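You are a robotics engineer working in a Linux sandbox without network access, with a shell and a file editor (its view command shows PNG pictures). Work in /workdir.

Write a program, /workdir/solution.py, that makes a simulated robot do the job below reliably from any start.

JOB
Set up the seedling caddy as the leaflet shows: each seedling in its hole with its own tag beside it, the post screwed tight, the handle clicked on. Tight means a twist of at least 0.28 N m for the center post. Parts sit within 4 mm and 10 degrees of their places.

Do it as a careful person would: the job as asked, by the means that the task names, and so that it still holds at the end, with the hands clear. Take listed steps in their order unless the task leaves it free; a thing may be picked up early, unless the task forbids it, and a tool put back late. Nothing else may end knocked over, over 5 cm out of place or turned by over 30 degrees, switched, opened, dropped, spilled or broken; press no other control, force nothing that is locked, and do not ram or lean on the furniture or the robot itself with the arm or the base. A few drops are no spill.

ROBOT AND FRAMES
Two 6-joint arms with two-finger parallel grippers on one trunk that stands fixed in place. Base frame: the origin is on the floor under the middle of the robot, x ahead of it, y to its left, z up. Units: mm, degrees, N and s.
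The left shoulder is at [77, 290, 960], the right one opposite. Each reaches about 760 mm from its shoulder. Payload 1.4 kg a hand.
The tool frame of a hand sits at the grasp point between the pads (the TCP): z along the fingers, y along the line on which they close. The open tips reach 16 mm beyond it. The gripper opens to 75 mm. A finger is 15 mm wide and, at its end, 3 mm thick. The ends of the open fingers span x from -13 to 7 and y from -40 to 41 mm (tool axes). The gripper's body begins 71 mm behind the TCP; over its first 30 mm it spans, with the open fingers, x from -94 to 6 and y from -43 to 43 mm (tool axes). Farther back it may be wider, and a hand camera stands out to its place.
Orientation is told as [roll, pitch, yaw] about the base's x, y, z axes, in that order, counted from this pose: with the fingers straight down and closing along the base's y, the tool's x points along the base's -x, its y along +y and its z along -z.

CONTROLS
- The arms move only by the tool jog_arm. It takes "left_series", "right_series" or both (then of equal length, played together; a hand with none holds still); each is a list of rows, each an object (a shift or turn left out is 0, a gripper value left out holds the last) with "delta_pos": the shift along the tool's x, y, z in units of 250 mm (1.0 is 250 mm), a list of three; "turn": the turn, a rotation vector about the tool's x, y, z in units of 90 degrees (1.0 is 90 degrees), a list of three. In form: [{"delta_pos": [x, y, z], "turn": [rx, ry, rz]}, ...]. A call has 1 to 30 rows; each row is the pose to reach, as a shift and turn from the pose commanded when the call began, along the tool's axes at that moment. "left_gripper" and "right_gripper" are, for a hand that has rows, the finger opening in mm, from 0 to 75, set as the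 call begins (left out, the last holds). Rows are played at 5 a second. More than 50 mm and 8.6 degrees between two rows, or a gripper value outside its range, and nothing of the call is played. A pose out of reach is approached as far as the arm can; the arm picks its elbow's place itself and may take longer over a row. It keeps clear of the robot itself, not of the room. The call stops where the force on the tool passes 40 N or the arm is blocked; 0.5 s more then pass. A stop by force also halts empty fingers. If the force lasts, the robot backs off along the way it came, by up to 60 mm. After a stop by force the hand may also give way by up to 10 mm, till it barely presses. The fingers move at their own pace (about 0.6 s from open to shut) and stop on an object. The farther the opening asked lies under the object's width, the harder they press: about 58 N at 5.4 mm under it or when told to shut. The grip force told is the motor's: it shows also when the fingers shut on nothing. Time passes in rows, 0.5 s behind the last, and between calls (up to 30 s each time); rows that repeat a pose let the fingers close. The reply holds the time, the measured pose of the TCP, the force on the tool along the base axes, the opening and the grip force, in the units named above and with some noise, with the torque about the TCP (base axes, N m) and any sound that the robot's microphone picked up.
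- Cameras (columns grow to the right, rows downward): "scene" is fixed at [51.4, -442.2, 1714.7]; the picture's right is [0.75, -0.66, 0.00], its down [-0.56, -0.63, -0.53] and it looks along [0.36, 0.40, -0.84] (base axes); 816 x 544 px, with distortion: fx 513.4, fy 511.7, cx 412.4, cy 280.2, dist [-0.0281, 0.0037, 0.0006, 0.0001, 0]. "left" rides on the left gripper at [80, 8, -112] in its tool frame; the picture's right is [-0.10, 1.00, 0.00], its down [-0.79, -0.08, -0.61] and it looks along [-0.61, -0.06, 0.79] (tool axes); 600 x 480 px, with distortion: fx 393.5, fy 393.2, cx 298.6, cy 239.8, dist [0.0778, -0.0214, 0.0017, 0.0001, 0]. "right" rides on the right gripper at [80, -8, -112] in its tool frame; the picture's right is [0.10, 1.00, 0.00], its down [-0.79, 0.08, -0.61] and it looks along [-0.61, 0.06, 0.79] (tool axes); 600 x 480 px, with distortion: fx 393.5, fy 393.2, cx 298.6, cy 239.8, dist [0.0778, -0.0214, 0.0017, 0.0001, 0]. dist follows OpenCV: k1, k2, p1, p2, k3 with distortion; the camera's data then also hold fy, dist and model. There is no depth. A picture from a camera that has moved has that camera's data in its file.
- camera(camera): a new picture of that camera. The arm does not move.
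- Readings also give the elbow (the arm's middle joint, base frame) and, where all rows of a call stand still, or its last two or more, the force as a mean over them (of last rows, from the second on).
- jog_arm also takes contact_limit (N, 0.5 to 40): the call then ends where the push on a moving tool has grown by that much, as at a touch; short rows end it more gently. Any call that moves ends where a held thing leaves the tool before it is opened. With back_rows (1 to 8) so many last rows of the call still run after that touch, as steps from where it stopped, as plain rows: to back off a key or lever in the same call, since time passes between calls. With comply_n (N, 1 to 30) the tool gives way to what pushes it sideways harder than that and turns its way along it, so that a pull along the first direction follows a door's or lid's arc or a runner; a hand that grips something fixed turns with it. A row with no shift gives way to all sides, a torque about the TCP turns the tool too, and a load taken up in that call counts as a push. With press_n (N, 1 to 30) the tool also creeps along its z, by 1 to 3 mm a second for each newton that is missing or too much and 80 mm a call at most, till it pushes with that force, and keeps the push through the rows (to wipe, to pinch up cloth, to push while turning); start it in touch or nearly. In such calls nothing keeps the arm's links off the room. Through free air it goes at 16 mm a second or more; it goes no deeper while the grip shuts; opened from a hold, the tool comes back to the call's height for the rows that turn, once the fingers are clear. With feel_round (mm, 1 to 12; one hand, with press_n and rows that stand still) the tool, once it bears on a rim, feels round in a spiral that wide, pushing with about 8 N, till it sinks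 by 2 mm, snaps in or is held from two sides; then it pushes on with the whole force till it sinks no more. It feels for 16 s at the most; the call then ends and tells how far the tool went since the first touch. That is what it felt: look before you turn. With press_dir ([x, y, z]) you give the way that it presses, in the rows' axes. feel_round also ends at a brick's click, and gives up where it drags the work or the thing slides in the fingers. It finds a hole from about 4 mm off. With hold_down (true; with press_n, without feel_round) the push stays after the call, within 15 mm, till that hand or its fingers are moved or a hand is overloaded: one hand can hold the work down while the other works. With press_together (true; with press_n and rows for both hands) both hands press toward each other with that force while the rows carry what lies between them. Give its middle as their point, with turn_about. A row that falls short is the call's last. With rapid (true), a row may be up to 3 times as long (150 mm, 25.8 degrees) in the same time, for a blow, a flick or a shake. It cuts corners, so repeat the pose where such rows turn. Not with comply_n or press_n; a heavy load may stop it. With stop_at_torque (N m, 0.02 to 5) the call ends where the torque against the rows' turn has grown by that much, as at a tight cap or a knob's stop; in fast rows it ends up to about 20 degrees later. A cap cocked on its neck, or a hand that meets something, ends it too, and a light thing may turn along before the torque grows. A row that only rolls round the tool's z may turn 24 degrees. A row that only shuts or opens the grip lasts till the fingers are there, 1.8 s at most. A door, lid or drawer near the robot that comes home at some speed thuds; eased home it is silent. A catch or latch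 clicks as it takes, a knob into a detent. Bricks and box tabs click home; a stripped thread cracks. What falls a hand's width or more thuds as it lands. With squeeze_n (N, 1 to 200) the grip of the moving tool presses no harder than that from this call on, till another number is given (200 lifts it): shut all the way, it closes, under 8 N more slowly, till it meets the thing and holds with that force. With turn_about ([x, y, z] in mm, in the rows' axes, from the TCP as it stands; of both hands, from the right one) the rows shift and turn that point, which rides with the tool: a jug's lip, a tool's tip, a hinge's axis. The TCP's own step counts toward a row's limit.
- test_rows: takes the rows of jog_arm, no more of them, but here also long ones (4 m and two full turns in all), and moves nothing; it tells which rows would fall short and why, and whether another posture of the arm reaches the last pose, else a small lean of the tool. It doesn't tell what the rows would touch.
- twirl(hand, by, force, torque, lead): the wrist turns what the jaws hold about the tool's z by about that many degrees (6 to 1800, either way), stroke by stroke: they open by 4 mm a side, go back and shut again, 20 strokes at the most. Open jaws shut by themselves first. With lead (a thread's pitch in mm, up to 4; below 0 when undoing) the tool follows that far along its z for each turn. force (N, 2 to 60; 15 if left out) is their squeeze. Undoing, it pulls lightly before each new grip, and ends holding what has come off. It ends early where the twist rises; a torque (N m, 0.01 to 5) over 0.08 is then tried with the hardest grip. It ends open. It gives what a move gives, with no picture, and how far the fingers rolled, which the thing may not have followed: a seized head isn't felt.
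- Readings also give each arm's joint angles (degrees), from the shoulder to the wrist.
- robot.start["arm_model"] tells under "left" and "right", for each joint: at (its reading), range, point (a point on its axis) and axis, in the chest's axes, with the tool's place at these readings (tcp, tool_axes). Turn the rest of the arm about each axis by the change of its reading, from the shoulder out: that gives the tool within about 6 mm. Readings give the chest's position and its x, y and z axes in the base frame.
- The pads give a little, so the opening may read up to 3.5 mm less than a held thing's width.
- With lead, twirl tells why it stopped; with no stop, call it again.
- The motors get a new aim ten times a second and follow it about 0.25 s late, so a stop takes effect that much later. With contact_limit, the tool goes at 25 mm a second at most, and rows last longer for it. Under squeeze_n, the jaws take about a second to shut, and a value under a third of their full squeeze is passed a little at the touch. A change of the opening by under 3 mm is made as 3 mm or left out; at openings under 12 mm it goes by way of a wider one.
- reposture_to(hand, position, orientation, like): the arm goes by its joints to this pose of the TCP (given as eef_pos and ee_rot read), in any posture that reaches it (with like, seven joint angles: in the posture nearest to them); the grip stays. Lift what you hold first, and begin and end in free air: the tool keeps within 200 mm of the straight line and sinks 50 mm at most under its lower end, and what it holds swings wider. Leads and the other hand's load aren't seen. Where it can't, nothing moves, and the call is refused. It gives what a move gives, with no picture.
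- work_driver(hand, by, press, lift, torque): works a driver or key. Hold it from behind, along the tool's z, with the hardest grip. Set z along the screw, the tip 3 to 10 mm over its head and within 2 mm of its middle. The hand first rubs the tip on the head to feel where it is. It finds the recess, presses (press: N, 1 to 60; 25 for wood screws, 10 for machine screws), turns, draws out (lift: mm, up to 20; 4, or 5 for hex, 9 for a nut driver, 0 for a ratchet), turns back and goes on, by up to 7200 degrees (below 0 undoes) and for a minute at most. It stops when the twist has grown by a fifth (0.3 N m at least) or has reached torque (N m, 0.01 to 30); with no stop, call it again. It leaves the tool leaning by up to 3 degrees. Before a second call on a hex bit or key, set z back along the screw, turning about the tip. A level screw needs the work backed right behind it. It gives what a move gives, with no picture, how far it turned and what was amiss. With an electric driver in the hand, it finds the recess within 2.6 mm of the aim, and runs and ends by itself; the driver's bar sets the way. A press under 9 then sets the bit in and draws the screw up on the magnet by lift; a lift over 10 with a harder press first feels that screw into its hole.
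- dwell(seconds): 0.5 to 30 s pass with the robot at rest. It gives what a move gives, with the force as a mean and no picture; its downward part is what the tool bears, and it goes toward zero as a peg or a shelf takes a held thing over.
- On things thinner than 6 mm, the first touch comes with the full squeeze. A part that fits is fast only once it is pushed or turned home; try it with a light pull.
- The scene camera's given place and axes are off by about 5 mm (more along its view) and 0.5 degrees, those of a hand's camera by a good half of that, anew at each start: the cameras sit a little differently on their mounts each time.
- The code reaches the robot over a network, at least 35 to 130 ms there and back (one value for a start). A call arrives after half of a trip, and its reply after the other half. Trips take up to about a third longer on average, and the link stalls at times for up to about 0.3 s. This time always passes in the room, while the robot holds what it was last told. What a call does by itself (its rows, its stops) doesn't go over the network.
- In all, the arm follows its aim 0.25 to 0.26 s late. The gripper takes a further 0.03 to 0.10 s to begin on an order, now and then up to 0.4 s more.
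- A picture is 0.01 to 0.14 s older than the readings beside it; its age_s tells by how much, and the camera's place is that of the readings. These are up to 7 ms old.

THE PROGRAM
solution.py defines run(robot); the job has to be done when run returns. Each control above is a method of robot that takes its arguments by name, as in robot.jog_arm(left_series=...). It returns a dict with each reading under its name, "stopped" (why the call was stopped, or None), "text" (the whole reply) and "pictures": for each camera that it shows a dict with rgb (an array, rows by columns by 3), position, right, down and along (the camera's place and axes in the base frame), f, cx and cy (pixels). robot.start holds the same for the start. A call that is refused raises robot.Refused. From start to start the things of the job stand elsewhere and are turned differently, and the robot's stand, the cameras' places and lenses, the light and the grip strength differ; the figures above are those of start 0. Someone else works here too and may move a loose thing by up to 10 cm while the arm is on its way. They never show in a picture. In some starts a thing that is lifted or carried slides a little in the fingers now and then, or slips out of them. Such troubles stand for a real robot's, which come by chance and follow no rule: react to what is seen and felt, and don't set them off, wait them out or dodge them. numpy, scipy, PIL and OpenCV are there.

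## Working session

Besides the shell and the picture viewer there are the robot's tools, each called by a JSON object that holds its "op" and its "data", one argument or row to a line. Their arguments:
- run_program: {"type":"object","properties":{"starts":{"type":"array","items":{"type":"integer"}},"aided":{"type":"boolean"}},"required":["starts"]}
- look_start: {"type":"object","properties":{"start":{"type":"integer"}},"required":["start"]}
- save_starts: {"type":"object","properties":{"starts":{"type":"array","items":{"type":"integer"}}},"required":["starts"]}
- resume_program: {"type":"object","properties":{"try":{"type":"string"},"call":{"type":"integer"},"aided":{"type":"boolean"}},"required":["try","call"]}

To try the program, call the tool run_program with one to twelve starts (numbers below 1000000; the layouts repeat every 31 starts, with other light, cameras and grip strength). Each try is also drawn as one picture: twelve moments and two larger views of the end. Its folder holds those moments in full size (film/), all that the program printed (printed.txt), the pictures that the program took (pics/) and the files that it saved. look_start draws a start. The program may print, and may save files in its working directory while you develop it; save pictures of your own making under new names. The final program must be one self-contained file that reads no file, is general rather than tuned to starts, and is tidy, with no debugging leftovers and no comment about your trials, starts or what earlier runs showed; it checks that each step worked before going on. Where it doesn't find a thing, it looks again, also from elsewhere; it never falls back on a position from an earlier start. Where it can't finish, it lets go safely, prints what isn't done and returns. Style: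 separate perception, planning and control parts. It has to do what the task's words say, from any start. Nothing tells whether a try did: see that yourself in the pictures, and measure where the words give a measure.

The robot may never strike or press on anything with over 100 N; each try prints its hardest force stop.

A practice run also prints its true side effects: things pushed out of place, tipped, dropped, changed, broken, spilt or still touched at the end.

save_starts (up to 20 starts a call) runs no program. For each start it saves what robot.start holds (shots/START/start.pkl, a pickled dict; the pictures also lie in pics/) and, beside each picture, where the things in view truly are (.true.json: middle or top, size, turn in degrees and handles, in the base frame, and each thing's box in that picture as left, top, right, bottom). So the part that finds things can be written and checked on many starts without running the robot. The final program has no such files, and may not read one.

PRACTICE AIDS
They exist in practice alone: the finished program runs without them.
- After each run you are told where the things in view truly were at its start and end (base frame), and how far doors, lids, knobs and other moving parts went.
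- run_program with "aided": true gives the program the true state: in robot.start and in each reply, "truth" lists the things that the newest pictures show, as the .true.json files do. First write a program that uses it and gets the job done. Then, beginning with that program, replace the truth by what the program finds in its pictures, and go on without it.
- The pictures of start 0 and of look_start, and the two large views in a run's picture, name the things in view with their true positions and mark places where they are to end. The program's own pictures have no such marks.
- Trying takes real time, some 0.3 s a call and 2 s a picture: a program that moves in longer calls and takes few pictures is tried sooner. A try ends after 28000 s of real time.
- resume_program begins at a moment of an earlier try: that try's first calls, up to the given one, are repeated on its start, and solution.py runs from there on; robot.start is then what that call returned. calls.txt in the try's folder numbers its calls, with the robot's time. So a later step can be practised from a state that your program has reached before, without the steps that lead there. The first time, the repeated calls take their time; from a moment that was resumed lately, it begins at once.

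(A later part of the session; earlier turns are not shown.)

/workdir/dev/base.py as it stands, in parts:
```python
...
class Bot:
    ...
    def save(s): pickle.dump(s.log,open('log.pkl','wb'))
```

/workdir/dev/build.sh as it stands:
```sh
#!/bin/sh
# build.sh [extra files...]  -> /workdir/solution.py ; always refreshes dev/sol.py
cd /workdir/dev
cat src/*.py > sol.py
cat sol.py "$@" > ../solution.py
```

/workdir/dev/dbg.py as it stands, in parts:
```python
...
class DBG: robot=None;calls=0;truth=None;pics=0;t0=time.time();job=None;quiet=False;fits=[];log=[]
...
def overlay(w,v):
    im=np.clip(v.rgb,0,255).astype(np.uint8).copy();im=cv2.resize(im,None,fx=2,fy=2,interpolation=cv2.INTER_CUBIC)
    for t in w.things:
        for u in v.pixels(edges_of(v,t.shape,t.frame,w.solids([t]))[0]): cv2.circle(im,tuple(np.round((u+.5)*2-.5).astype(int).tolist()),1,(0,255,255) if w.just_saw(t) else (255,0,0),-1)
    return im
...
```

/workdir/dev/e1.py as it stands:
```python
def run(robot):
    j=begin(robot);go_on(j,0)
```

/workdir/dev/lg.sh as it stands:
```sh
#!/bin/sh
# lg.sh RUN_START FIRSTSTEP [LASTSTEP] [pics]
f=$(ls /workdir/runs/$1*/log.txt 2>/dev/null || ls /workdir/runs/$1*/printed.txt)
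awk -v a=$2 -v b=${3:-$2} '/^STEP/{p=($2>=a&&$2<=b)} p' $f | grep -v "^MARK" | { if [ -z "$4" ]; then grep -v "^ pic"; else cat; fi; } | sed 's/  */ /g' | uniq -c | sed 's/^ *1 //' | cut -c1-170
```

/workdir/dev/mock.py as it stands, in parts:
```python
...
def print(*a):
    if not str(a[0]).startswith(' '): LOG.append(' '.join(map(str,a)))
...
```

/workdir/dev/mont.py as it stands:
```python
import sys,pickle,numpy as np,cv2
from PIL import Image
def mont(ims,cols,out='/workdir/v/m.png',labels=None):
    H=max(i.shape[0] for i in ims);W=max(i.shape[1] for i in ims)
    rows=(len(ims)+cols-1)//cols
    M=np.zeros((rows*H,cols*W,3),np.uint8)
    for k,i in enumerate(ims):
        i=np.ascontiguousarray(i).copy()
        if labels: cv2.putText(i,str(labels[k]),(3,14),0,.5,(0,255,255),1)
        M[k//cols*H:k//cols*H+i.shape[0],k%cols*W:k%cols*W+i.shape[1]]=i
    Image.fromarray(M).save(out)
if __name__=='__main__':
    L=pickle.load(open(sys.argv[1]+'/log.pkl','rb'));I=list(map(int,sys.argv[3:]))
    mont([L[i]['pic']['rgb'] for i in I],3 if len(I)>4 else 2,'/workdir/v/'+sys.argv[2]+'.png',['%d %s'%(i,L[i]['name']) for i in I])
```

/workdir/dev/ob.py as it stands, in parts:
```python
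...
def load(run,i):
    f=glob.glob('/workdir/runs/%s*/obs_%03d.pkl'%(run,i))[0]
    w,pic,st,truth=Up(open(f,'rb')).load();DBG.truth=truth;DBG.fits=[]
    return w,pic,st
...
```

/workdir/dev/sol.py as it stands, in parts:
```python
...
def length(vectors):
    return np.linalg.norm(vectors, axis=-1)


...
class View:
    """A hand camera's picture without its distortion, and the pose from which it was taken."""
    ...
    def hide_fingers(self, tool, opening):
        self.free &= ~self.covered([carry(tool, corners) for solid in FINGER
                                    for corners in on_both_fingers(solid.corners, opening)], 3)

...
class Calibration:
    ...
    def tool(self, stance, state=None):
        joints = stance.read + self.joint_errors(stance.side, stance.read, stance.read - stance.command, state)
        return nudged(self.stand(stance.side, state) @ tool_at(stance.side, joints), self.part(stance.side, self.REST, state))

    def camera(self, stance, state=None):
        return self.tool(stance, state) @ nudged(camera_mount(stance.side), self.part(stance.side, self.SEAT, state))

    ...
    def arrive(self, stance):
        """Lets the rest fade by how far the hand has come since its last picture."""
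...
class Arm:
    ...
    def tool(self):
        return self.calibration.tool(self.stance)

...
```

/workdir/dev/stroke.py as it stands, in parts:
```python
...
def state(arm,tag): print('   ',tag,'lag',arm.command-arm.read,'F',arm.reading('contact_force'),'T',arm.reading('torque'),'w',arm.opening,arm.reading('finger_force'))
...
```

```bash
cd /workdir/dev; ./lg.sh 034_start123 15 15 pics | cut -c1-200 | head -24; echo; ./lg.sh 034_start99 15 15 pics | cut -c1-200 | head -50; cat > ../solution.py <<'E'
import numpy as np
from PIL import Image
def run(robot):
    for k,v in robot.start.items():
        if k.startswith('left'): print(k,v)
    print(robot.start.get('text'))
    for c in ('scene','left'):
        r=robot.camera(camera=c);p=r['pictures'][c];Image.fromarray(np.uint8(p['rgb'])).save('my_%s.png'%c);print(p['position'],p['along'])
    r=robot.dwell(seconds=2);print(r['text'])
    r=robot.camera(camera='left');p=r['pictures']['left'];Image.fromarray(np.uint8(p['rgb'])).save('my_left2.png');print(p['position'],p['along'])
E
```

```text
STEP 15 screw the post tight t=836 real 973
 pic 102 c402 L 0.2s 16 PoSePlSeSeSeSeSeTaTaTaTaTaTaHa | pl:27/31 
PLAN t=847 post L cost 4.5 tilt 2>2 az -57>60 [-64.04 345.58 9.3 ] STOPOVER
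 before post seen [-98.9 205.81 9.25] yaw 34.9 tilt 85.5 true [-150. 193. 12.] yaw 14.0 tilt 87 err [-0.08 -0.34 1.37]
 pic 103 c408 L 0.6s 16 PoSePlSeSeSeSeSeTaTaTaTaTaTaHa | pl:35/38 po:58/91 po:58/91 
 width 26.1 55.5 [0.73 0.13 0.15 0.01 0.1 0.03]
 held post seen [-98.68 206.24 46.32] yaw 37.9 tilt 86.0 true [-149. 193. 49.] yaw 15.0 tilt 87 err [-0.85 -0.04 0.99]
 pic 104 c410 L 0.5s 16 Ha | po:52/91 po:53/91 
 down [-0.55 -2.81 0.62] [2.0, -0.3, 4.3]
 pic 105 c416 L 0.1s 16 PoHa | 
 after post seen [-60.34 341.92 9.03] yaw 51.1 tilt 85.6 true [-85. 296. 12.] yaw -23.0 tilt 87 err [-0.54 -0.53 1.06]
 pic 106 c418 L 0.5s 16 | po:23/59 po:24/60 ha:40/86 ha:43/87 DOUBT post
Trouble: the post is not where it was
 pic 107 c424 L 0.3s 16 PoSePlSeSeSeSeSeTaTaTaTaTaTaHa | pl:107/119 
 pic 108 c427 L 0.9s 16 | po:25/58 po:24/57 ha:44/97 ha:49/97 DOUBT post
Trouble: the post is not where it was
 pic 109 c433 L 0.3s 16 PoSePlSeSeSeSeSeTaTaTaTaTaTaHa | pl:106/118 
 pic 110 c436 L 0.5s 16 | po:23/59 po:24/59 ha:40/86 ha:40/86 DOUBT post
Trouble: the post is not where it was
 pic 111 c442 L 0.3s 16 PoSePlSeSeSeSeSeTaTaTaTaTaTaHa | pl:104/112 
 pic 112 c445 L 0.6s 16 | po:26/58 po:22/57 ha:49/100 ha:48/98 DOUBT post
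Trouble: the post is not where it was
 pic 113 c451 L 0.3s 16 PoSePlSeSeSeSeSeTaTaTaTaTaTaHa | pl:108/119 
 pic 114 c454 L 0.6s 16 | po:22/57 po:26/58 ha:48/102 ha:54/101 DOUBT post

STEP 15 screw the post tight t=785 real 917
 pic 97 c373 L 0.2s 16 Po | ha:15/27 ha:15/27 
PLAN t=794 post L cost 1.9 tilt 21>65 az 110>-90 [ 0. 0. 53.5] 
 before post seen [-178.23 308.46 8.85] yaw 138.6 tilt 86.0 true [-157. 261. 12.] yaw 115.0 tilt 87 err [ 0.68 -0.66 0.51]
 pic 98 c378 L 0.1s 16 Po | po:45/56 ha:9/14 
 width 25.9 55.6 [ 0.16 -0.04 0.21 0.05 0.22 0.1 ]
 held post seen [-177.71 309.72 46.07] yaw 143.2 tilt 86.0 true [-156. 262. 49.] yaw 124.0 tilt 86 err [ 0.32 -0.34 0.78]
 pic 99 c380 L 0.3s 16 PlSeSeSeSeSeTaTaTaTaTaTaSePo | pl:85/96 po:47/51 
 pic 100 c383 R 0.5s 16 PlSeSeSeSeSeTaTaTaTaTaTaSePo | pl:74/92 po:85/99 ta:31/46 ta:30/46 
 spotted post seen [ 1.59 2.99 63.58] yaw 90.0 tilt 1.2 true [ 2. 3. 116.] yaw 88.0 tilt 1 err [-1.09 -0.88 0.57]
 hover [2.17 2.29 4.04]
 peck [0. 0.] [ 5.46 -0.61 2.55] [-1.9, 1.8, 8.1]
 pic 101 c387 R 0.6s 16 PlSeSeSeSeSeTaTaTaTaTaTaSePo | pl:73/93 po:91/100 ta:30/46 ta:28/45 
 spotted post seen [ 4.86 0.92 61.78] yaw 90.8 tilt 0.9 true [ 5. 2. 114.] yaw 89.0 tilt 1 err [-0.96 -1. 0.78]
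 seen [5.41 0.27 2.24]
 peck [-2.4 -0.19] [ 1.91 -0.29 3.19] [-1.4, 1.1, 7.2]
 pic 102 c390 R 0.6s 16 PlSeSeSeSeSeTaTaTaTaTaTaSePo | pl:74/94 po:91/100 se:34/51 ta:23/46 ta:25/46 
 spotted post seen [ 1.5 0.26 62.91] yaw 90.6 tilt 0.9 true [ 1. 2. 115.] yaw 89.0 tilt 2 err [-0.22 -1.25 0.9 ]
 seen [ 2.03 -0.34 3.37]
 peck [-3.82 0.05] [ 0.22 -1.58 3.71] [-1.4, -0.3, 4.8]
 pic 103 c393 R 0.6s 16 PlSeSeSeSeSeTaTaTaTaTaTaSePo | pl:72/92 po:96/103 se:34/49 ta:23/46 ta:20/47 
 spotted post seen [-0.52 -0.49 62.92] yaw 90.6 tilt 0.9 true [ 0. 2. 115.] yaw 89.0 tilt 3 err [-1.08 -1.88 0.91]
 seen [ 0. -1.06 3.38]
 pic 104 c395 R 0.6s 16 PlSeSeSeSeSeTaTaTaTaTaTaSePo | pl:69/93 po:93/106 se:31/47 ta:28/46 ta:22/47 
 peck [-3.82 1.21] [1.53 1.08 5.19] [0.5, 1.2, 5.8]
 pic 105 c397 R 0.6s 16 PlSeSeSeSeSeTaTaTaTaTaTaSePo | pl:76/97 po:96/105 se:32/47 ta:28/45 ta:23/46 
 spotted post seen [ 0.59 0.27 64.55] yaw 90.9 tilt 1.7 true [ 1. 4. 117.] yaw 89.0 tilt 4 err [-0.78 -2.16 0.53]
 seen [ 1.03 -0.02 5.01]
 peck [-4.96 1.64] [-1.17 0.49 4.24] [-0.9, -0.4, 6.9]
 pic 106 c400 R 0.5s 16 PlSeSeSeSeSeTaTaTaTaTaTaSePo | pl:74/95 po:93/104 ta:28/45 ta:29/45 
 spotted post seen [-0.74 2.13 64.03] yaw 91.4 tilt 0.7 true [ -1. 5. 116.] yaw 90.0 tilt 3 err [-0.15 -2.34 1.02]
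 seen [-0.31 1.89 4.49]
 peck [-5.38 0.53] [0.4 0.71 5.95] [-1.0, -1.1, 6.3]
 pic 107 c403 R 0.5s 16 PlSeSeSeSeSeTaTaTaTaTaTaSePo | pl:75/94 po:102/105 ta:28/45 ta:25/45 
 spotted post seen [-0.11 0.97 65.54] yaw 91.1 tilt 1.5 true [ 0. 5. 118.] yaw 89.0 tilt 4 err [-0.82 -2.89 0.52]
 seen [0.29 0.77 6. ]
 pic 108 c405 R 0.5s 16 PlSeSeSeSeSeTaTaTaTaTaTaSePo | pl:74/94 po:96/106 ta:28/45 ta:29/47 
 peck [-6.42 -0.01] [-0.53 -0.82 7.24] [0.6, 0.6, 5.1]
 pic 109 c407 R 0.5s 16 PlSeSeSeSeSeTaTaTaTaTaTaSePo | pl:76/98 po:99/107 ta:26/46 ta:20/47 
 spotted post seen [-1.14 -0.5 66.52] yaw 91.2 tilt 1.6 true [ -1. 3. 119.] yaw 89.0 tilt 5 err [-0.66 -2.07 0.5 ]
 seen [-0.7 -0.6 6.98]
 peck [-6.98 0.83] [-1.72 -0.54 6.55] [-0.6, 0.3, 5.6]
 pic 110 c410 R 0.7s 16 PlSeSeSeSeSeTaTaTaTaTaTaSePo | pl:74/96 po:98/106 ta:25/46 ta:22/47 
 spotted post seen [-1.96 -0.82 66.38] yaw 91.1 tilt 2.1 true [ -2. 4. 119.] yaw 89.0 tilt 5 err [-0.45 -2.91 0.34]
 seen [-1.53 -0.88 6.83]
 peck [-6.96 2.08] [-2.38 1.6 5.85] [-0.6, -1.5, 6.8]
 pic 111 c413 R 0.5s 16 PlSeSeSeSeSeTaTaTaTaTaTaSePo | pl:73/97 po:92/105 ta:26/46 ta:26/47 
 spotted post seen [-2.83 1.59 65.36] yaw 91.0 tilt 1.6 true [ -3. 5. 118.] yaw 89.0 tilt 4 err [-0.17 -1.95 0.34]
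 seen [-2.39 1.55 5.82]
 pic 112 c415 R 0.6s 16 PlSeSeSeSeSeTaTaTaTaTaTaSePo | pl:69/92 po:96/105 ta:28/47 ta:27/46 
```

{"op": "resume_program", "data": {
  "try": "034_start117",
  "call": 217
}}

```text
start 117: the program ran to its end; ended at 437 s after 4 calls; force stops 0; side effects: caddy plant3 is still touched; picture: runs/035_start117/film.png
truly, at the start (base frame, mm): cup plate middle [594.0, 365.0, 764.0], turned -90.0 degrees; collard seedling middle [649.0, -111.0, 794.0], turned -100.0 degrees; collard tag middle [459.0, -280.0, 778.0], turned -90.0 degrees; kohlrabi seedling middle [504.0, -92.0, 794.0], turned 77.0 degrees; kohlrabi tag middle [409.0, -280.0, 778.0], turned -90.0 degrees; mustard seedling middle [667.0, -222.0, 795.0], turned -101.0 degrees; mustard tag middle [409.0, -110.0, 778.0], turned -90.0 degrees; mustard seedling middle [522.0, -318.0, 795.0], turned 36.0 degrees; mustard tag middle [459.0, -195.0, 778.0], turned -90.0 degrees; collard seedling middle [531.0, -205.0, 794.0], turned 145.0 degrees; collard tag middle [459.0, -110.0, 778.0], turned -90.0 degrees; kohlrabi seedling middle [662.0, -419.0, 764.0], turned 179.0 degrees; kohlrabi tag middle [409.0, -195.0, 778.0], turned -90.0 degrees; center post middle [398.0, 301.0, 762.0], turned -128.0 degrees; carry handle middle [367.0, 446.0, 760.0], turned 52.0 degrees; caddy board middle [544.0, 80.0, 754.0], turned -90.0 degrees
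truly, at the end (base frame, mm): cup plate middle [521.0, 81.0, 783.0], turned -88.0 degrees; collard seedling middle [649.0, -111.0, 794.0], turned -100.0 degrees; collard tag middle [459.0, -280.0, 778.0], turned -90.0 degrees; kohlrabi seedling middle [575.0, -174.0, 774.0], turned 49.0 degrees; kohlrabi tag middle [409.0, -280.0, 778.0], turned -90.0 degrees; mustard seedling middle [481.0, -1.0, 799.0], turned -104.0 degrees; mustard tag middle [409.0, -110.0, 778.0], turned -90.0 degrees; mustard seedling middle [557.0, 165.0, 844.0], turned 15.0 degrees; mustard tag middle [459.0, -195.0, 778.0], turned -90.0 degrees; collard seedling middle [531.0, -205.0, 794.0], turned 145.0 degrees; collard tag middle [459.0, -110.0, 778.0], turned -90.0 degrees; kohlrabi seedling middle [662.0, -419.0, 764.0], turned 179.0 degrees; kohlrabi tag middle [409.0, -195.0, 778.0], turned -90.0 degrees; center post middle [398.0, 301.0, 762.0], turned -128.0 degrees; carry handle middle [367.0, 446.0, 760.0], turned 52.0 degrees; green drip tray middle [522.0, 81.0, 780.0], turned -88.0 degrees
left_eef_pos [561.4, 168.8, 849.3]
left_ee_rot [-2.6, -13.6, -44.3]
left_contact_force [4.2, -1.4, 1.3]
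left_torque [0.07, 0.11, 0.04]
left_grip_width 43.7
left_finger_force 3.7
left_joint angles [14.1, 65.7, 0.0, 32.3, 71.5, 80.9, -29.7]
left_elbow [312.9, 236.0, 1068.9]
left joints allow a turn about the tool's z of [90.0, -150.0]
clock: 434.1
left_eef_pos: [561.4, 168.8, 849.3]
left_ee_rot: [-2.6, -13.6, -44.3]
left_contact_force: [4.2, -1.4, 1.3]
left_torque: [0.07, 0.11, 0.04]
left_grip_width: 43.7
left_finger_force: 3.7
left_joint angles: [14.1, 65.7, 0.0, 32.3, 71.5, 80.9, -29.7]
left_elbow: [312.9, 236.0, 1068.9]
right_eef_pos: [257.8, -472.3, 1003.0]
right_ee_rot: [0.1, -10.7, -40.8]
right_contact_force: [1.3, -0.8, 0.9]
right_torque: [0.03, -0.03, 0.02]
right_grip_width: 62.6
right_finger_force: 0.1
right_joint angles: [-41.1, -2.2, 0.0, 100.7, 70.8, 89.8, -0.3]
right_elbow: [67.0, -306.0, 1224.1]
left joints allow a turn about the tool's z of: [90.0, -150.0]
chest position: [0.1, 0.0, 960.0]
chest axes: [[1.0, 0.0, 0.0], [0.0, 1.0, 0.0], [0.0, 0.0, 1.0]]
[  61.4  233.1 2189.7] [ 0.2491 -0.1853 -0.9506]
[497.  251.1 939.1] [ 0.4915 -0.6126 -0.6189]
clock: 437.2
left_eef_pos: [560.8, 169.0, 848.6]
left_ee_rot: [-2.7, -13.5, -44.3]
left_contact_force: [4.1, -1.2, 0.4]
left_mean force: [4.11, -1.17, 0.92]
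left_torque: [0.06, 0.07, 0.05]
left_grip_width: 44.0
left_finger_force: 3.4
left_joint angles: [14.1, 65.8, 0.0, 32.2, 71.6, 80.9, -29.7]
left_elbow: [313.1, 236.0, 1067.9]
right_eef_pos: [257.7, -472.3, 1002.9]
right_ee_rot: [0.1, -10.7, -40.8]
right_contact_force: [1.8, -1.8, 0.5]
right_mean force: [1.45, -1.0, 0.93]
right_torque: [0.01, -0.04, 0.0]
right_grip_width: 62.6
right_finger_force: 0.0
right_joint angles: [-41.1, -2.3, 0.0, 100.7, 70.9, 89.8, -0.3]
right_elbow: [67.0, -306.0, 1224.1]
chest position: [0.1, 0.0, 960.0]
chest axes: [[1.0, 0.0, 0.0], [0.0, 1.0, 0.0], [0.0, 0.0, 1.0]]
[496.8 250.9 938. ] [ 0.4876 -0.612  -0.6227]
```

```bash
cd /workdir/dev; ./build.sh dbg.py e1.py; ls ../runs/035_start117; cat > t33.py <<'E'
from ob import *
from PIL import Image
w,pic,st=load('034_start117',74)
v=View(pic);w.calibration.arrive(st);v.frame=w.calibration.camera(st)
print(v.frame,[ (k,pic[k]) for k in pic if k!='rgb'])
print(w.caddy, w.calibration.state[:30])
a=overlay(w,v)[::2,::2]
mont([a,np.array(Image.open('/workdir/runs/035_start117/my_left.png')),np.array(Image.open('/workdir/runs/035_start117/my_scene.png'))],2)
E
python3 t33.py
```

```text
calls.txt
film
film.png
my_left.png
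my_left2.png
my_scene.png
pics
printed.txt
solution.py
[[  0.76   0.38   0.53 509.16]
 [  0.66  -0.45  -0.61 240.39]
 [  0.01   0.81  -0.59 937.16]
 [  0.     0.     0.     1.  ]] [('position', array([497.2, 251.1, 938.8])), ('right', array([ 0.77,  0.64, -0.02])), ('down', array([ 0.41, -0.47,  0.78])), ('along', array([ 0.49, -0.61, -0.62])), ('f', 393.5), ('cx', 298.6), ('cy', 239.8), ('fy', 393.2), ('dist', array([ 0.08, -0.02,  0.  ,  0.  ,  0.  ])), ('model', 'radial'), ('age_s', 0.023)]
[[  1.    -0.02  -0.   539.04]
 [  0.02   1.    -0.    78.2 ]
 [  0.    -0.     1.   749.78]
 [  0.     0.     0.     1.  ]] [ 0.76  0.31 -0.95 -2.2   0.38  1.87  0.    1.35  0.21  4.44  7.01  0.    4.82  2.88 -2.85 -0.17 -0.92 -0.   -5.27 -0.6   0.84 -0.1  -0.29 -0.06  0.   -0.05 -0.05  0.    0.02 -0.01]
```

View /workdir/v/m.png

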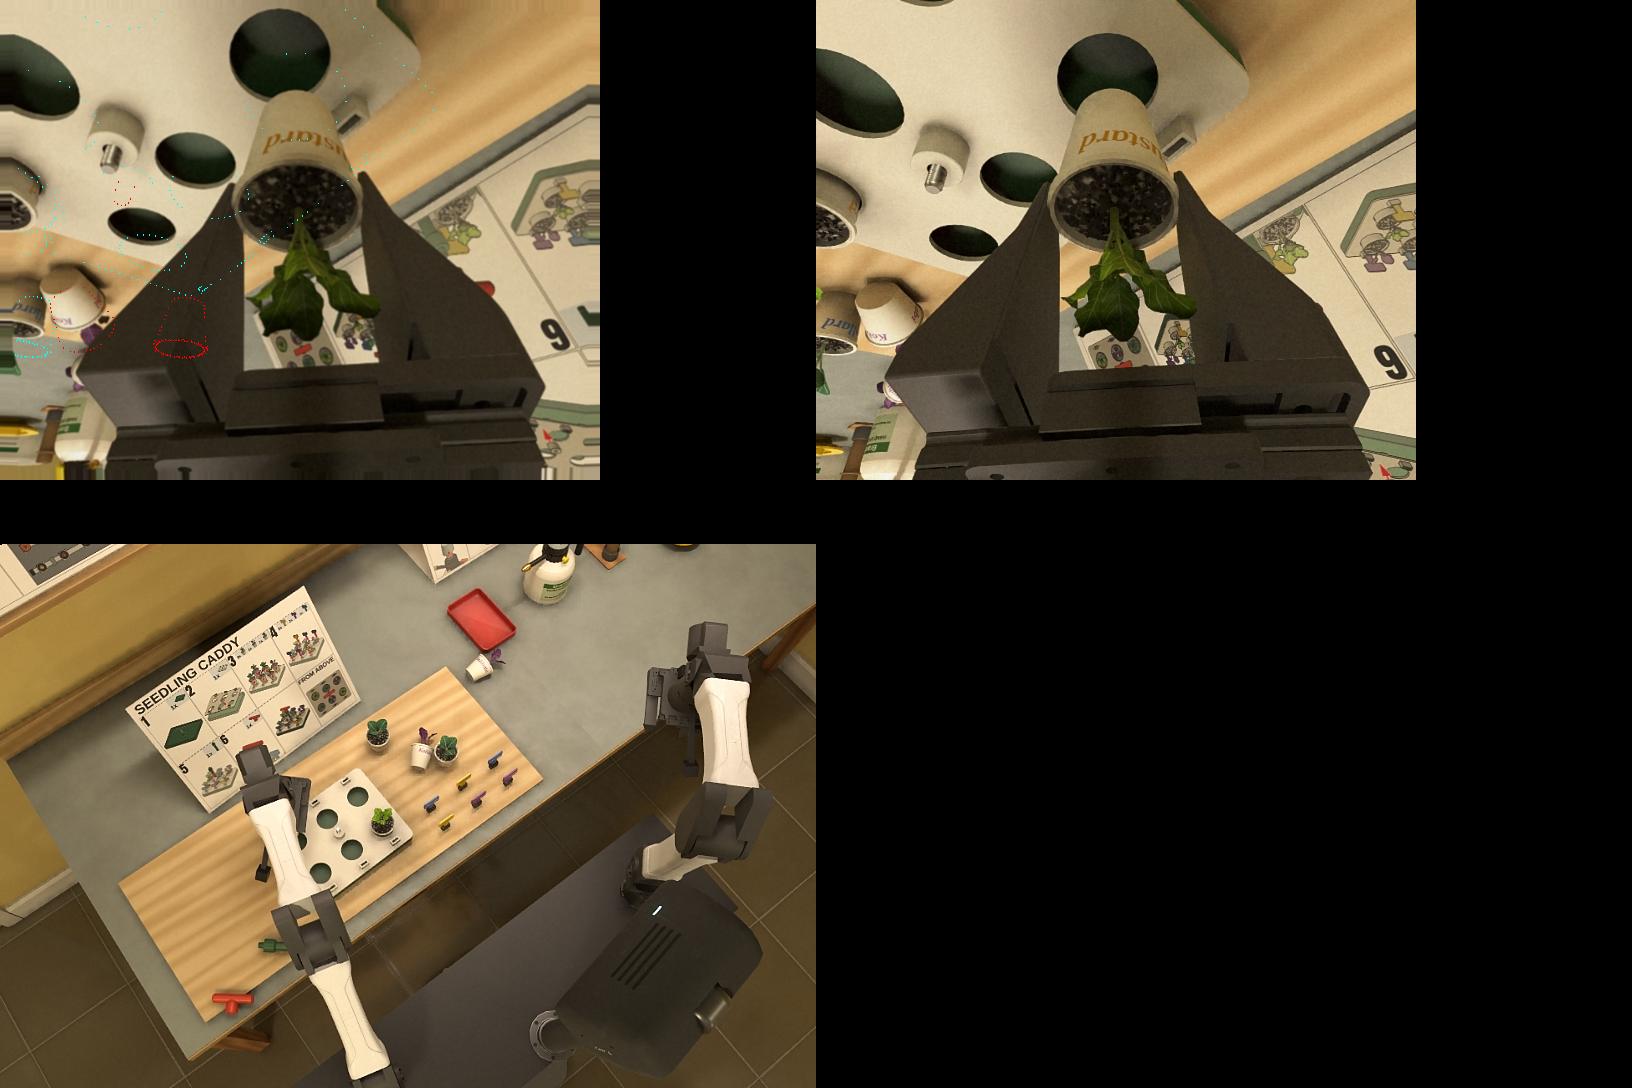

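```bash
cd /workdir/dev; cat > t33.py <<'E'
from ob import *
from PIL import Image
w,pic,st=load('034_start117',74)
ims=[]
for n in ('my_left','my_left2'):
    p=dict(pic);p['rgb']=np.array(Image.open('/workdir/runs/035_start117/%s.png'%n))
    v=View(p);v.frame=w.calibration.camera(st);w.pictures=-5
    ims.append(overlay(w,v)[:700,100:950])
mont(ims,2)
E
python3 t33.py; grep -n "LEAFLET_FACE\|^BENCH" -A6 src/20_shapes.py | head -50
```

```text
278:BENCH = bench_shape()
279:LEAFLET_FACE = np.array([(x, y, z) for x, z in ((190, -10), (295, 260)) for y in (-345, 180)], float)
280-TRUNK = Shape("trunk", [Solid(box((-200, 170), (-440, 440), (745, 860))),
281-                        *(Solid(lathe((70, 845), (70, 1000), count=12) + (60, y, 0)) for y in (-300, 300))])
282-
283-# One finger in the tool's frame, with y counted from its pad.
284-FINGER_EDGE = np.array([(6.7, 24.8, -55.2), (6.4, 7.3, -12.7), (6.3, 2.65, 13.9), (6.3, 0, 14.9), (-7, 0, 14.6),
285-                        (-35.8, 0, -25.1)])
```

View /workdir/v/m.png

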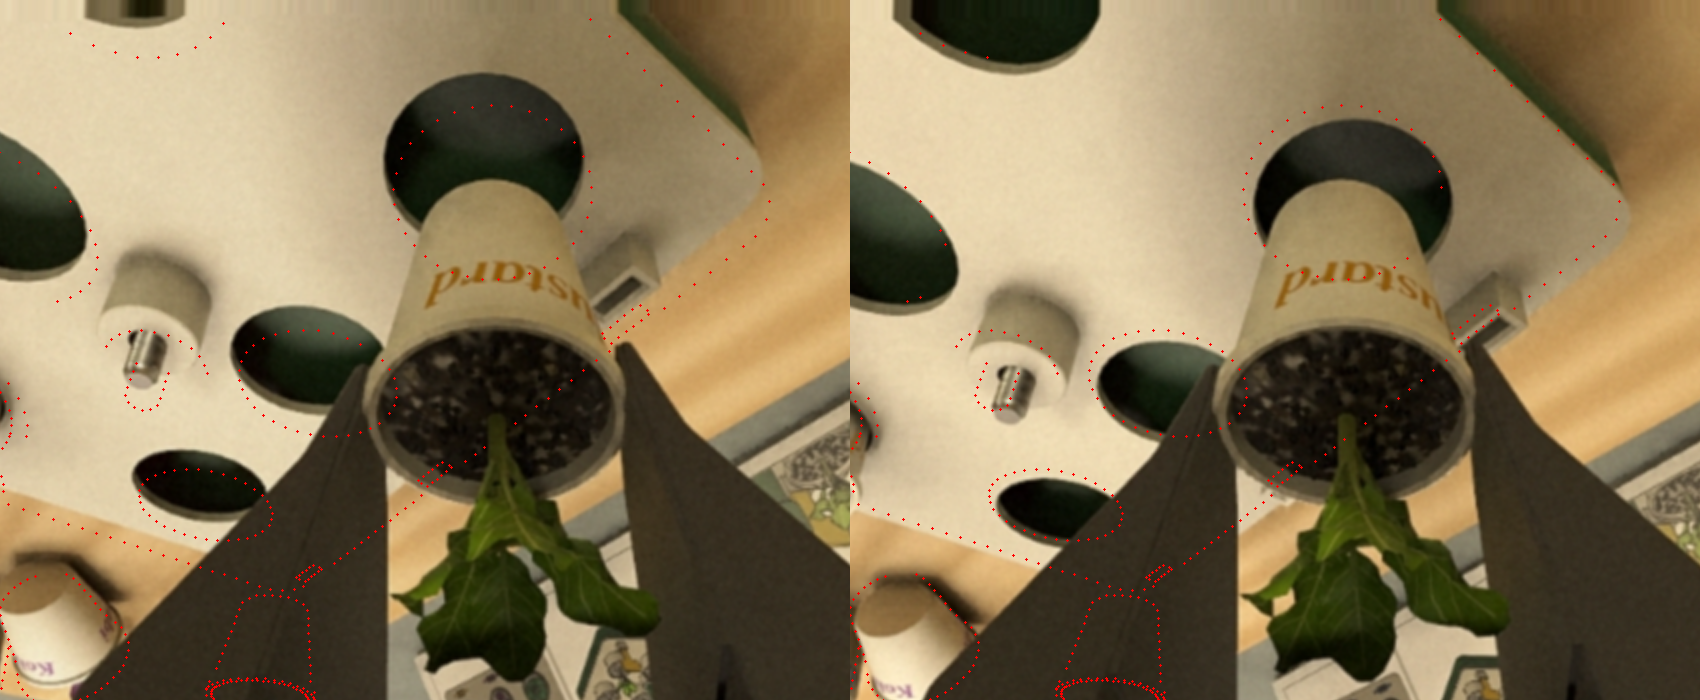

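```bash
cd /workdir/dev; cat > ../solution.py <<'E'
import numpy as np,pickle
def run(robot):
    L=[]
    for i in range(16):
        r=robot.camera(camera='left');L.append(r['pictures']['left']);print(r.get('clock'),r['text'][:200])
        if i in (9,12): r=robot.dwell(seconds=1);print(r['clock'],r['left_joint angles'])
    pickle.dump(L,open('burst.pkl','wb'))
E
```

```text
(no output)
```

{"op": "resume_program", "data": {
  "try": "034_start117",
  "call": 217
}}

```text
start 117: the program ran to its end; ended at 438 s after 18 calls; force stops 0; side effects: caddy plant3 is still touched; picture: runs/036_start117/film.png
truly, at the start (base frame, mm): cup plate middle [594.0, 365.0, 764.0], turned -90.0 degrees; collard seedling middle [649.0, -111.0, 794.0], turned -100.0 degrees; collard tag middle [459.0, -280.0, 778.0], turned -90.0 degrees; kohlrabi seedling middle [504.0, -92.0, 794.0], turned 77.0 degrees; kohlrabi tag middle [409.0, -280.0, 778.0], turned -90.0 degrees; mustard seedling middle [667.0, -222.0, 795.0], turned -101.0 degrees; mustard tag middle [409.0, -110.0, 778.0], turned -90.0 degrees; mustard seedling middle [522.0, -318.0, 795.0], turned 36.0 degrees; mustard tag middle [459.0, -195.0, 778.0], turned -90.0 degrees; collard seedling middle [531.0, -205.0, 794.0], turned 145.0 degrees; collard tag middle [459.0, -110.0, 778.0], turned -90.0 degrees; kohlrabi seedling middle [662.0, -419.0, 764.0], turned 179.0 degrees; kohlrabi tag middle [409.0, -195.0, 778.0], turned -90.0 degrees; center post middle [398.0, 301.0, 762.0], turned -128.0 degrees; carry handle middle [367.0, 446.0, 760.0], turned 52.0 degrees; caddy board middle [544.0, 80.0, 754.0], turned -90.0 degrees
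truly, at the end (base frame, mm): cup plate middle [521.0, 81.0, 783.0], turned -88.0 degrees; collard seedling middle [649.0, -111.0, 794.0], turned -100.0 degrees; collard tag middle [459.0, -280.0, 778.0], turned -90.0 degrees; kohlrabi seedling middle [575.0, -174.0, 774.0], turned 49.0 degrees; kohlrabi tag middle [409.0, -280.0, 778.0], turned -90.0 degrees; mustard seedling middle [481.0, -1.0, 799.0], turned -104.0 degrees; mustard tag middle [409.0, -110.0, 778.0], turned -90.0 degrees; mustard seedling middle [557.0, 165.0, 844.0], turned 15.0 degrees; mustard tag middle [459.0, -195.0, 778.0], turned -90.0 degrees; collard seedling middle [531.0, -205.0, 794.0], turned 145.0 degrees; collard tag middle [459.0, -110.0, 778.0], turned -90.0 degrees; kohlrabi seedling middle [662.0, -419.0, 764.0], turned 179.0 degrees; kohlrabi tag middle [409.0, -195.0, 778.0], turned -90.0 degrees; center post middle [398.0, 301.0, 762.0], turned -128.0 degrees; carry handle middle [367.0, 446.0, 760.0], turned 52.0 degrees; green drip tray middle [522.0, 81.0, 780.0], turned -88.0 degrees
None taken
None taken
None taken
None taken
None taken
None taken
None taken
None taken
None taken
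None taken
436.2 [14.1, 65.8, 0.0, 32.2, 71.6, 80.9, -29.7]
None taken
None taken
None taken
437.9 [14.1, 65.8, 0.0, 32.2, 71.6, 80.9, -29.7]
None taken
None taken
None taken
```

```bash
cd /workdir/dev; ./build.sh dbg.py e1.py; cat ../runs/036_start117/calls.txt | tail -20 | tr '\n' ';'; cat > t33.py <<'E'
from ob import *
from PIL import Image
w,pic,st=load('034_start117',74)
L=[pic]+pickle.load(open('/workdir/runs/036_start117/burst.pkl','rb'))
for p in L:
    v=View(p);v.frame=w.calibration.camera(st);v.hide_fingers(w.calibration.tool(st),st.opening)
    g=cv2.cvtColor(np.uint8(p['rgb']),cv2.COLOR_RGB2GRAY).astype(np.float32)
    if p is L[0]: ref=cv2.cvtColor(np.uint8(L[-1]['rgb']),cv2.COLOR_RGB2GRAY).astype(np.float32)[130:230,70:240]
    m=cv2.matchTemplate(g,ref,cv2.TM_CCOEFF_NORMED);y,x=np.unravel_index(m.argmax(),m.shape)
    print(x-70,y-130,'%.2f'%m.max(),p['position'],p['along'],p['age_s'])
E
python3 t33.py
```

```text
216 430.6 s camera;217 434.1 s jog_arm;218 434.2 s camera;219 434.2 s camera;220 434.3 s camera;221 434.3 s camera;222 434.4 s camera;223 434.4 s camera;224 434.5 s camera;225 434.6 s camera;226 434.6 s camera;227 434.7 s camera;228 436.2 s dwell;229 436.3 s camera;230 436.3 s camera;231 436.4 s camera;232 437.9 s dwell;233 437.9 s camera;234 438.0 s camera;235 438.1 s camera;-22 -40 0.92 [497.2 251.1 938.8] [ 0.49 -0.61 -0.62] 0.023
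-22 -40 0.92 [497.  251.1 939.1] [ 0.49 -0.61 -0.62] 0.023
-22 -39 0.92 [497.2 251.  939.3] [ 0.49 -0.61 -0.62] 0.05
-19 -35 0.93 [497.2 251.  939.3] [ 0.49 -0.61 -0.62] 0.033
-18 -32 0.93 [497.1 251.  939.2] [ 0.49 -0.61 -0.62] 0.05
-14 -26 0.94 [497.1 251.1 939.2] [ 0.49 -0.61 -0.62] 0.033
-11 -21 0.95 [497.  251.1 939.1] [ 0.49 -0.61 -0.62] 0.026
-8 -16 0.96 [497.  251.1 939.1] [ 0.49 -0.61 -0.62] 0.019
-7 -14 0.96 [497.3 250.6 939.5] [ 0.49 -0.61 -0.62] 0.035
-7 -13 0.96 [497.8 250.1 939.9] [ 0.49 -0.61 -0.62] 0.018
-7 -13 0.96 [498.4 250.2 940.5] [ 0.5  -0.61 -0.61] 0.035
0 0 0.99 [496.7 251.  938. ] [ 0.49 -0.61 -0.62] 0.029
0 0 0.99 [496.7 251.  938. ] [ 0.49 -0.61 -0.62] 0.045
0 0 0.99 [496.7 251.  938. ] [ 0.49 -0.61 -0.62] 0.028
0 0 1.00 [496.6 251.  937.9] [ 0.49 -0.61 -0.62] 0.046
0 0 1.00 [496.6 251.  937.9] [ 0.49 -0.61 -0.62] 0.039
0 0 1.00 [496.6 251.  937.9] [ 0.49 -0.61 -0.62] 0.022
```

```bash
cd /workdir/dev; cat > t34.py <<'E'
from ob import *
import re
rows=[]
for d in sorted(glob.glob('/workdir/runs/%s_start*'%sys.argv[1])):
    run=d.split('/')[-1];prev={}
    for l in open(d+'/log.txt'):
        m=re.match(r' pic (\d+) c(\d+)',l)
        if not m: continue
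        i=int(m[1])
        if run.endswith('117') and i>77: break
        try: w,pic,st=load(run,i)
        except Exception as e: continue
        f=re.findall(r'(?:pl|tr):(\d+)/(\d+)',l)
        q=int(f[0][0])/int(f[0][1]) if f else -1
        p=prev.get(st.side,st.read);prev[st.side]=st.read
        rows.append((run,i,q,int(f[0][1]) if f else 0,st.side,st.read,st.read-p,w.covered))
pickle.dump(rows,open('scan.pkl','wb'))
for r in rows:
    if 0<=r[2]<0.62 and r[3]>60 and r[1]>10 and r[7]: print(r[0],r[1],'%.2f'%r[2],r[3],r[4],r[5].round(),r[6].round())
print('--- low elbows')
for r in rows:
    if r[5][2]<40 and r[3]>60 and abs(r[6][2])>12: print(r[0],r[1],'%.2f'%r[2],r[3],r[4],r[5].round(),r[6].round())
E
time python3 t34.py 034
```

```text
034_start103 39 0.20 89 1 [50. 57. 51. 68. 89. 83.] [ 0.  1.  2. -2.  0.  0.]
034_start117 74 0.11 149 1 [ 14.  66.  31.  72.  81. -30.] [-13.  23. -46.  29.  -8. -27.]
034_start117 76 0.07 150 1 [ 14.  67.  28.  75.  81. -31.] [-15.  48. -61.  22. -13. -43.]
034_start99 49 0.37 65 -1 [50. 50. 54. 38. 83. -4.] [ 0.  0. -0. -0. -0.  0.]
--- low elbows
034_start100 5 0.95 156 -1 [  45.   60.   33.   78.  120. -105.] [ 33.  22. -33.  18.  54. -48.]
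034_start109 105 0.88 112 -1 [36. 57. 27. 85. 91. -0.] [ -2.  35. -62.  40.  -3.  -8.]
034_start109 117 0.91 128 -1 [ 37.  56.  28.  87.  81. -77.] [ -0.   1. -14.   7.   0.   0.]
034_start111 130 0.88 102 1 [15. 54. 33. 84. 92.  4.] [ -3.  17. -30.  18. -13. -43.]
034_start111 142 0.84 127 1 [ 15.  55.  33.  88. 101.  80.] [  1.   3. -17.  11.  -0.  -0.]
034_start114 36 0.95 102 -1 [53. 61. 40. 65. 92.  6.] [ 35.  16. -35.  17.   3.  16.]
034_start117 74 0.11 149 1 [ 14.  66.  31.  72.  81. -30.] [-13.  23. -46.  29.  -8. -27.]
034_start117 76 0.07 150 1 [ 14.  67.  28.  75.  81. -31.] [-15.  48. -61.  22. -13. -43.]
034_start95 25 0.76 76 -1 [42. 69. 39. 19. 86. -0.] [ 32.  17. -37.  17.  -6.  -2.]
034_start95 121 0.93 90 1 [ 32.  57.  38.  79. 121.  83.] [  5.  25. -33.  37.  29.  83.]
034_start95 134 0.91 91 1 [ 32.  57.  40.  78. 120.  83.] [  6.  24. -33.  37.  29.  83.]
real	0m3.582s
user	0m1.196s
sys	0m1.136s
```

```bash
cd /workdir/dev; cat > t35.py <<'E'
from ob import *
run=sys.argv[1];name=sys.argv[2];last=None
for f in sorted(glob.glob('/workdir/runs/%s*/obs_*.pkl'%run)):
    i=int(f[-7:-4]);w,pic,st=load(run,i)
    s=[(x['centre'],x.get('tilt')) for x in DBG.truth or [] if name in x['name']]
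    for x in s:
        if last is None: last=[]
        if not any(length(np.subtract(x[0],y))<4 for y in last): print(i,'LR'[st.side<0],x);last.append(x[0])
E
python3 t35.py 034_start117 "kohlrabi seed"; python3 -c "
import cv2,glob
from mont import mont
ims=[cv2.imread('/workdir/runs/034_start%s/ov_%03d.jpg'%a)[...,::-1] for a in ((99,99),(99,109),(123,105),(123,106))]
mont([cv2.resize(i,None,fx=.65,fy=.65,interpolation=cv2.INTER_AREA) for i in ims],2)"
```

```text
1 R ([504.0, -92.0, 794.0], 0)
1 R ([662.0, -419.0, 764.0], 80)
6 R ([575.0, -174.0, 774.0], 80)
```

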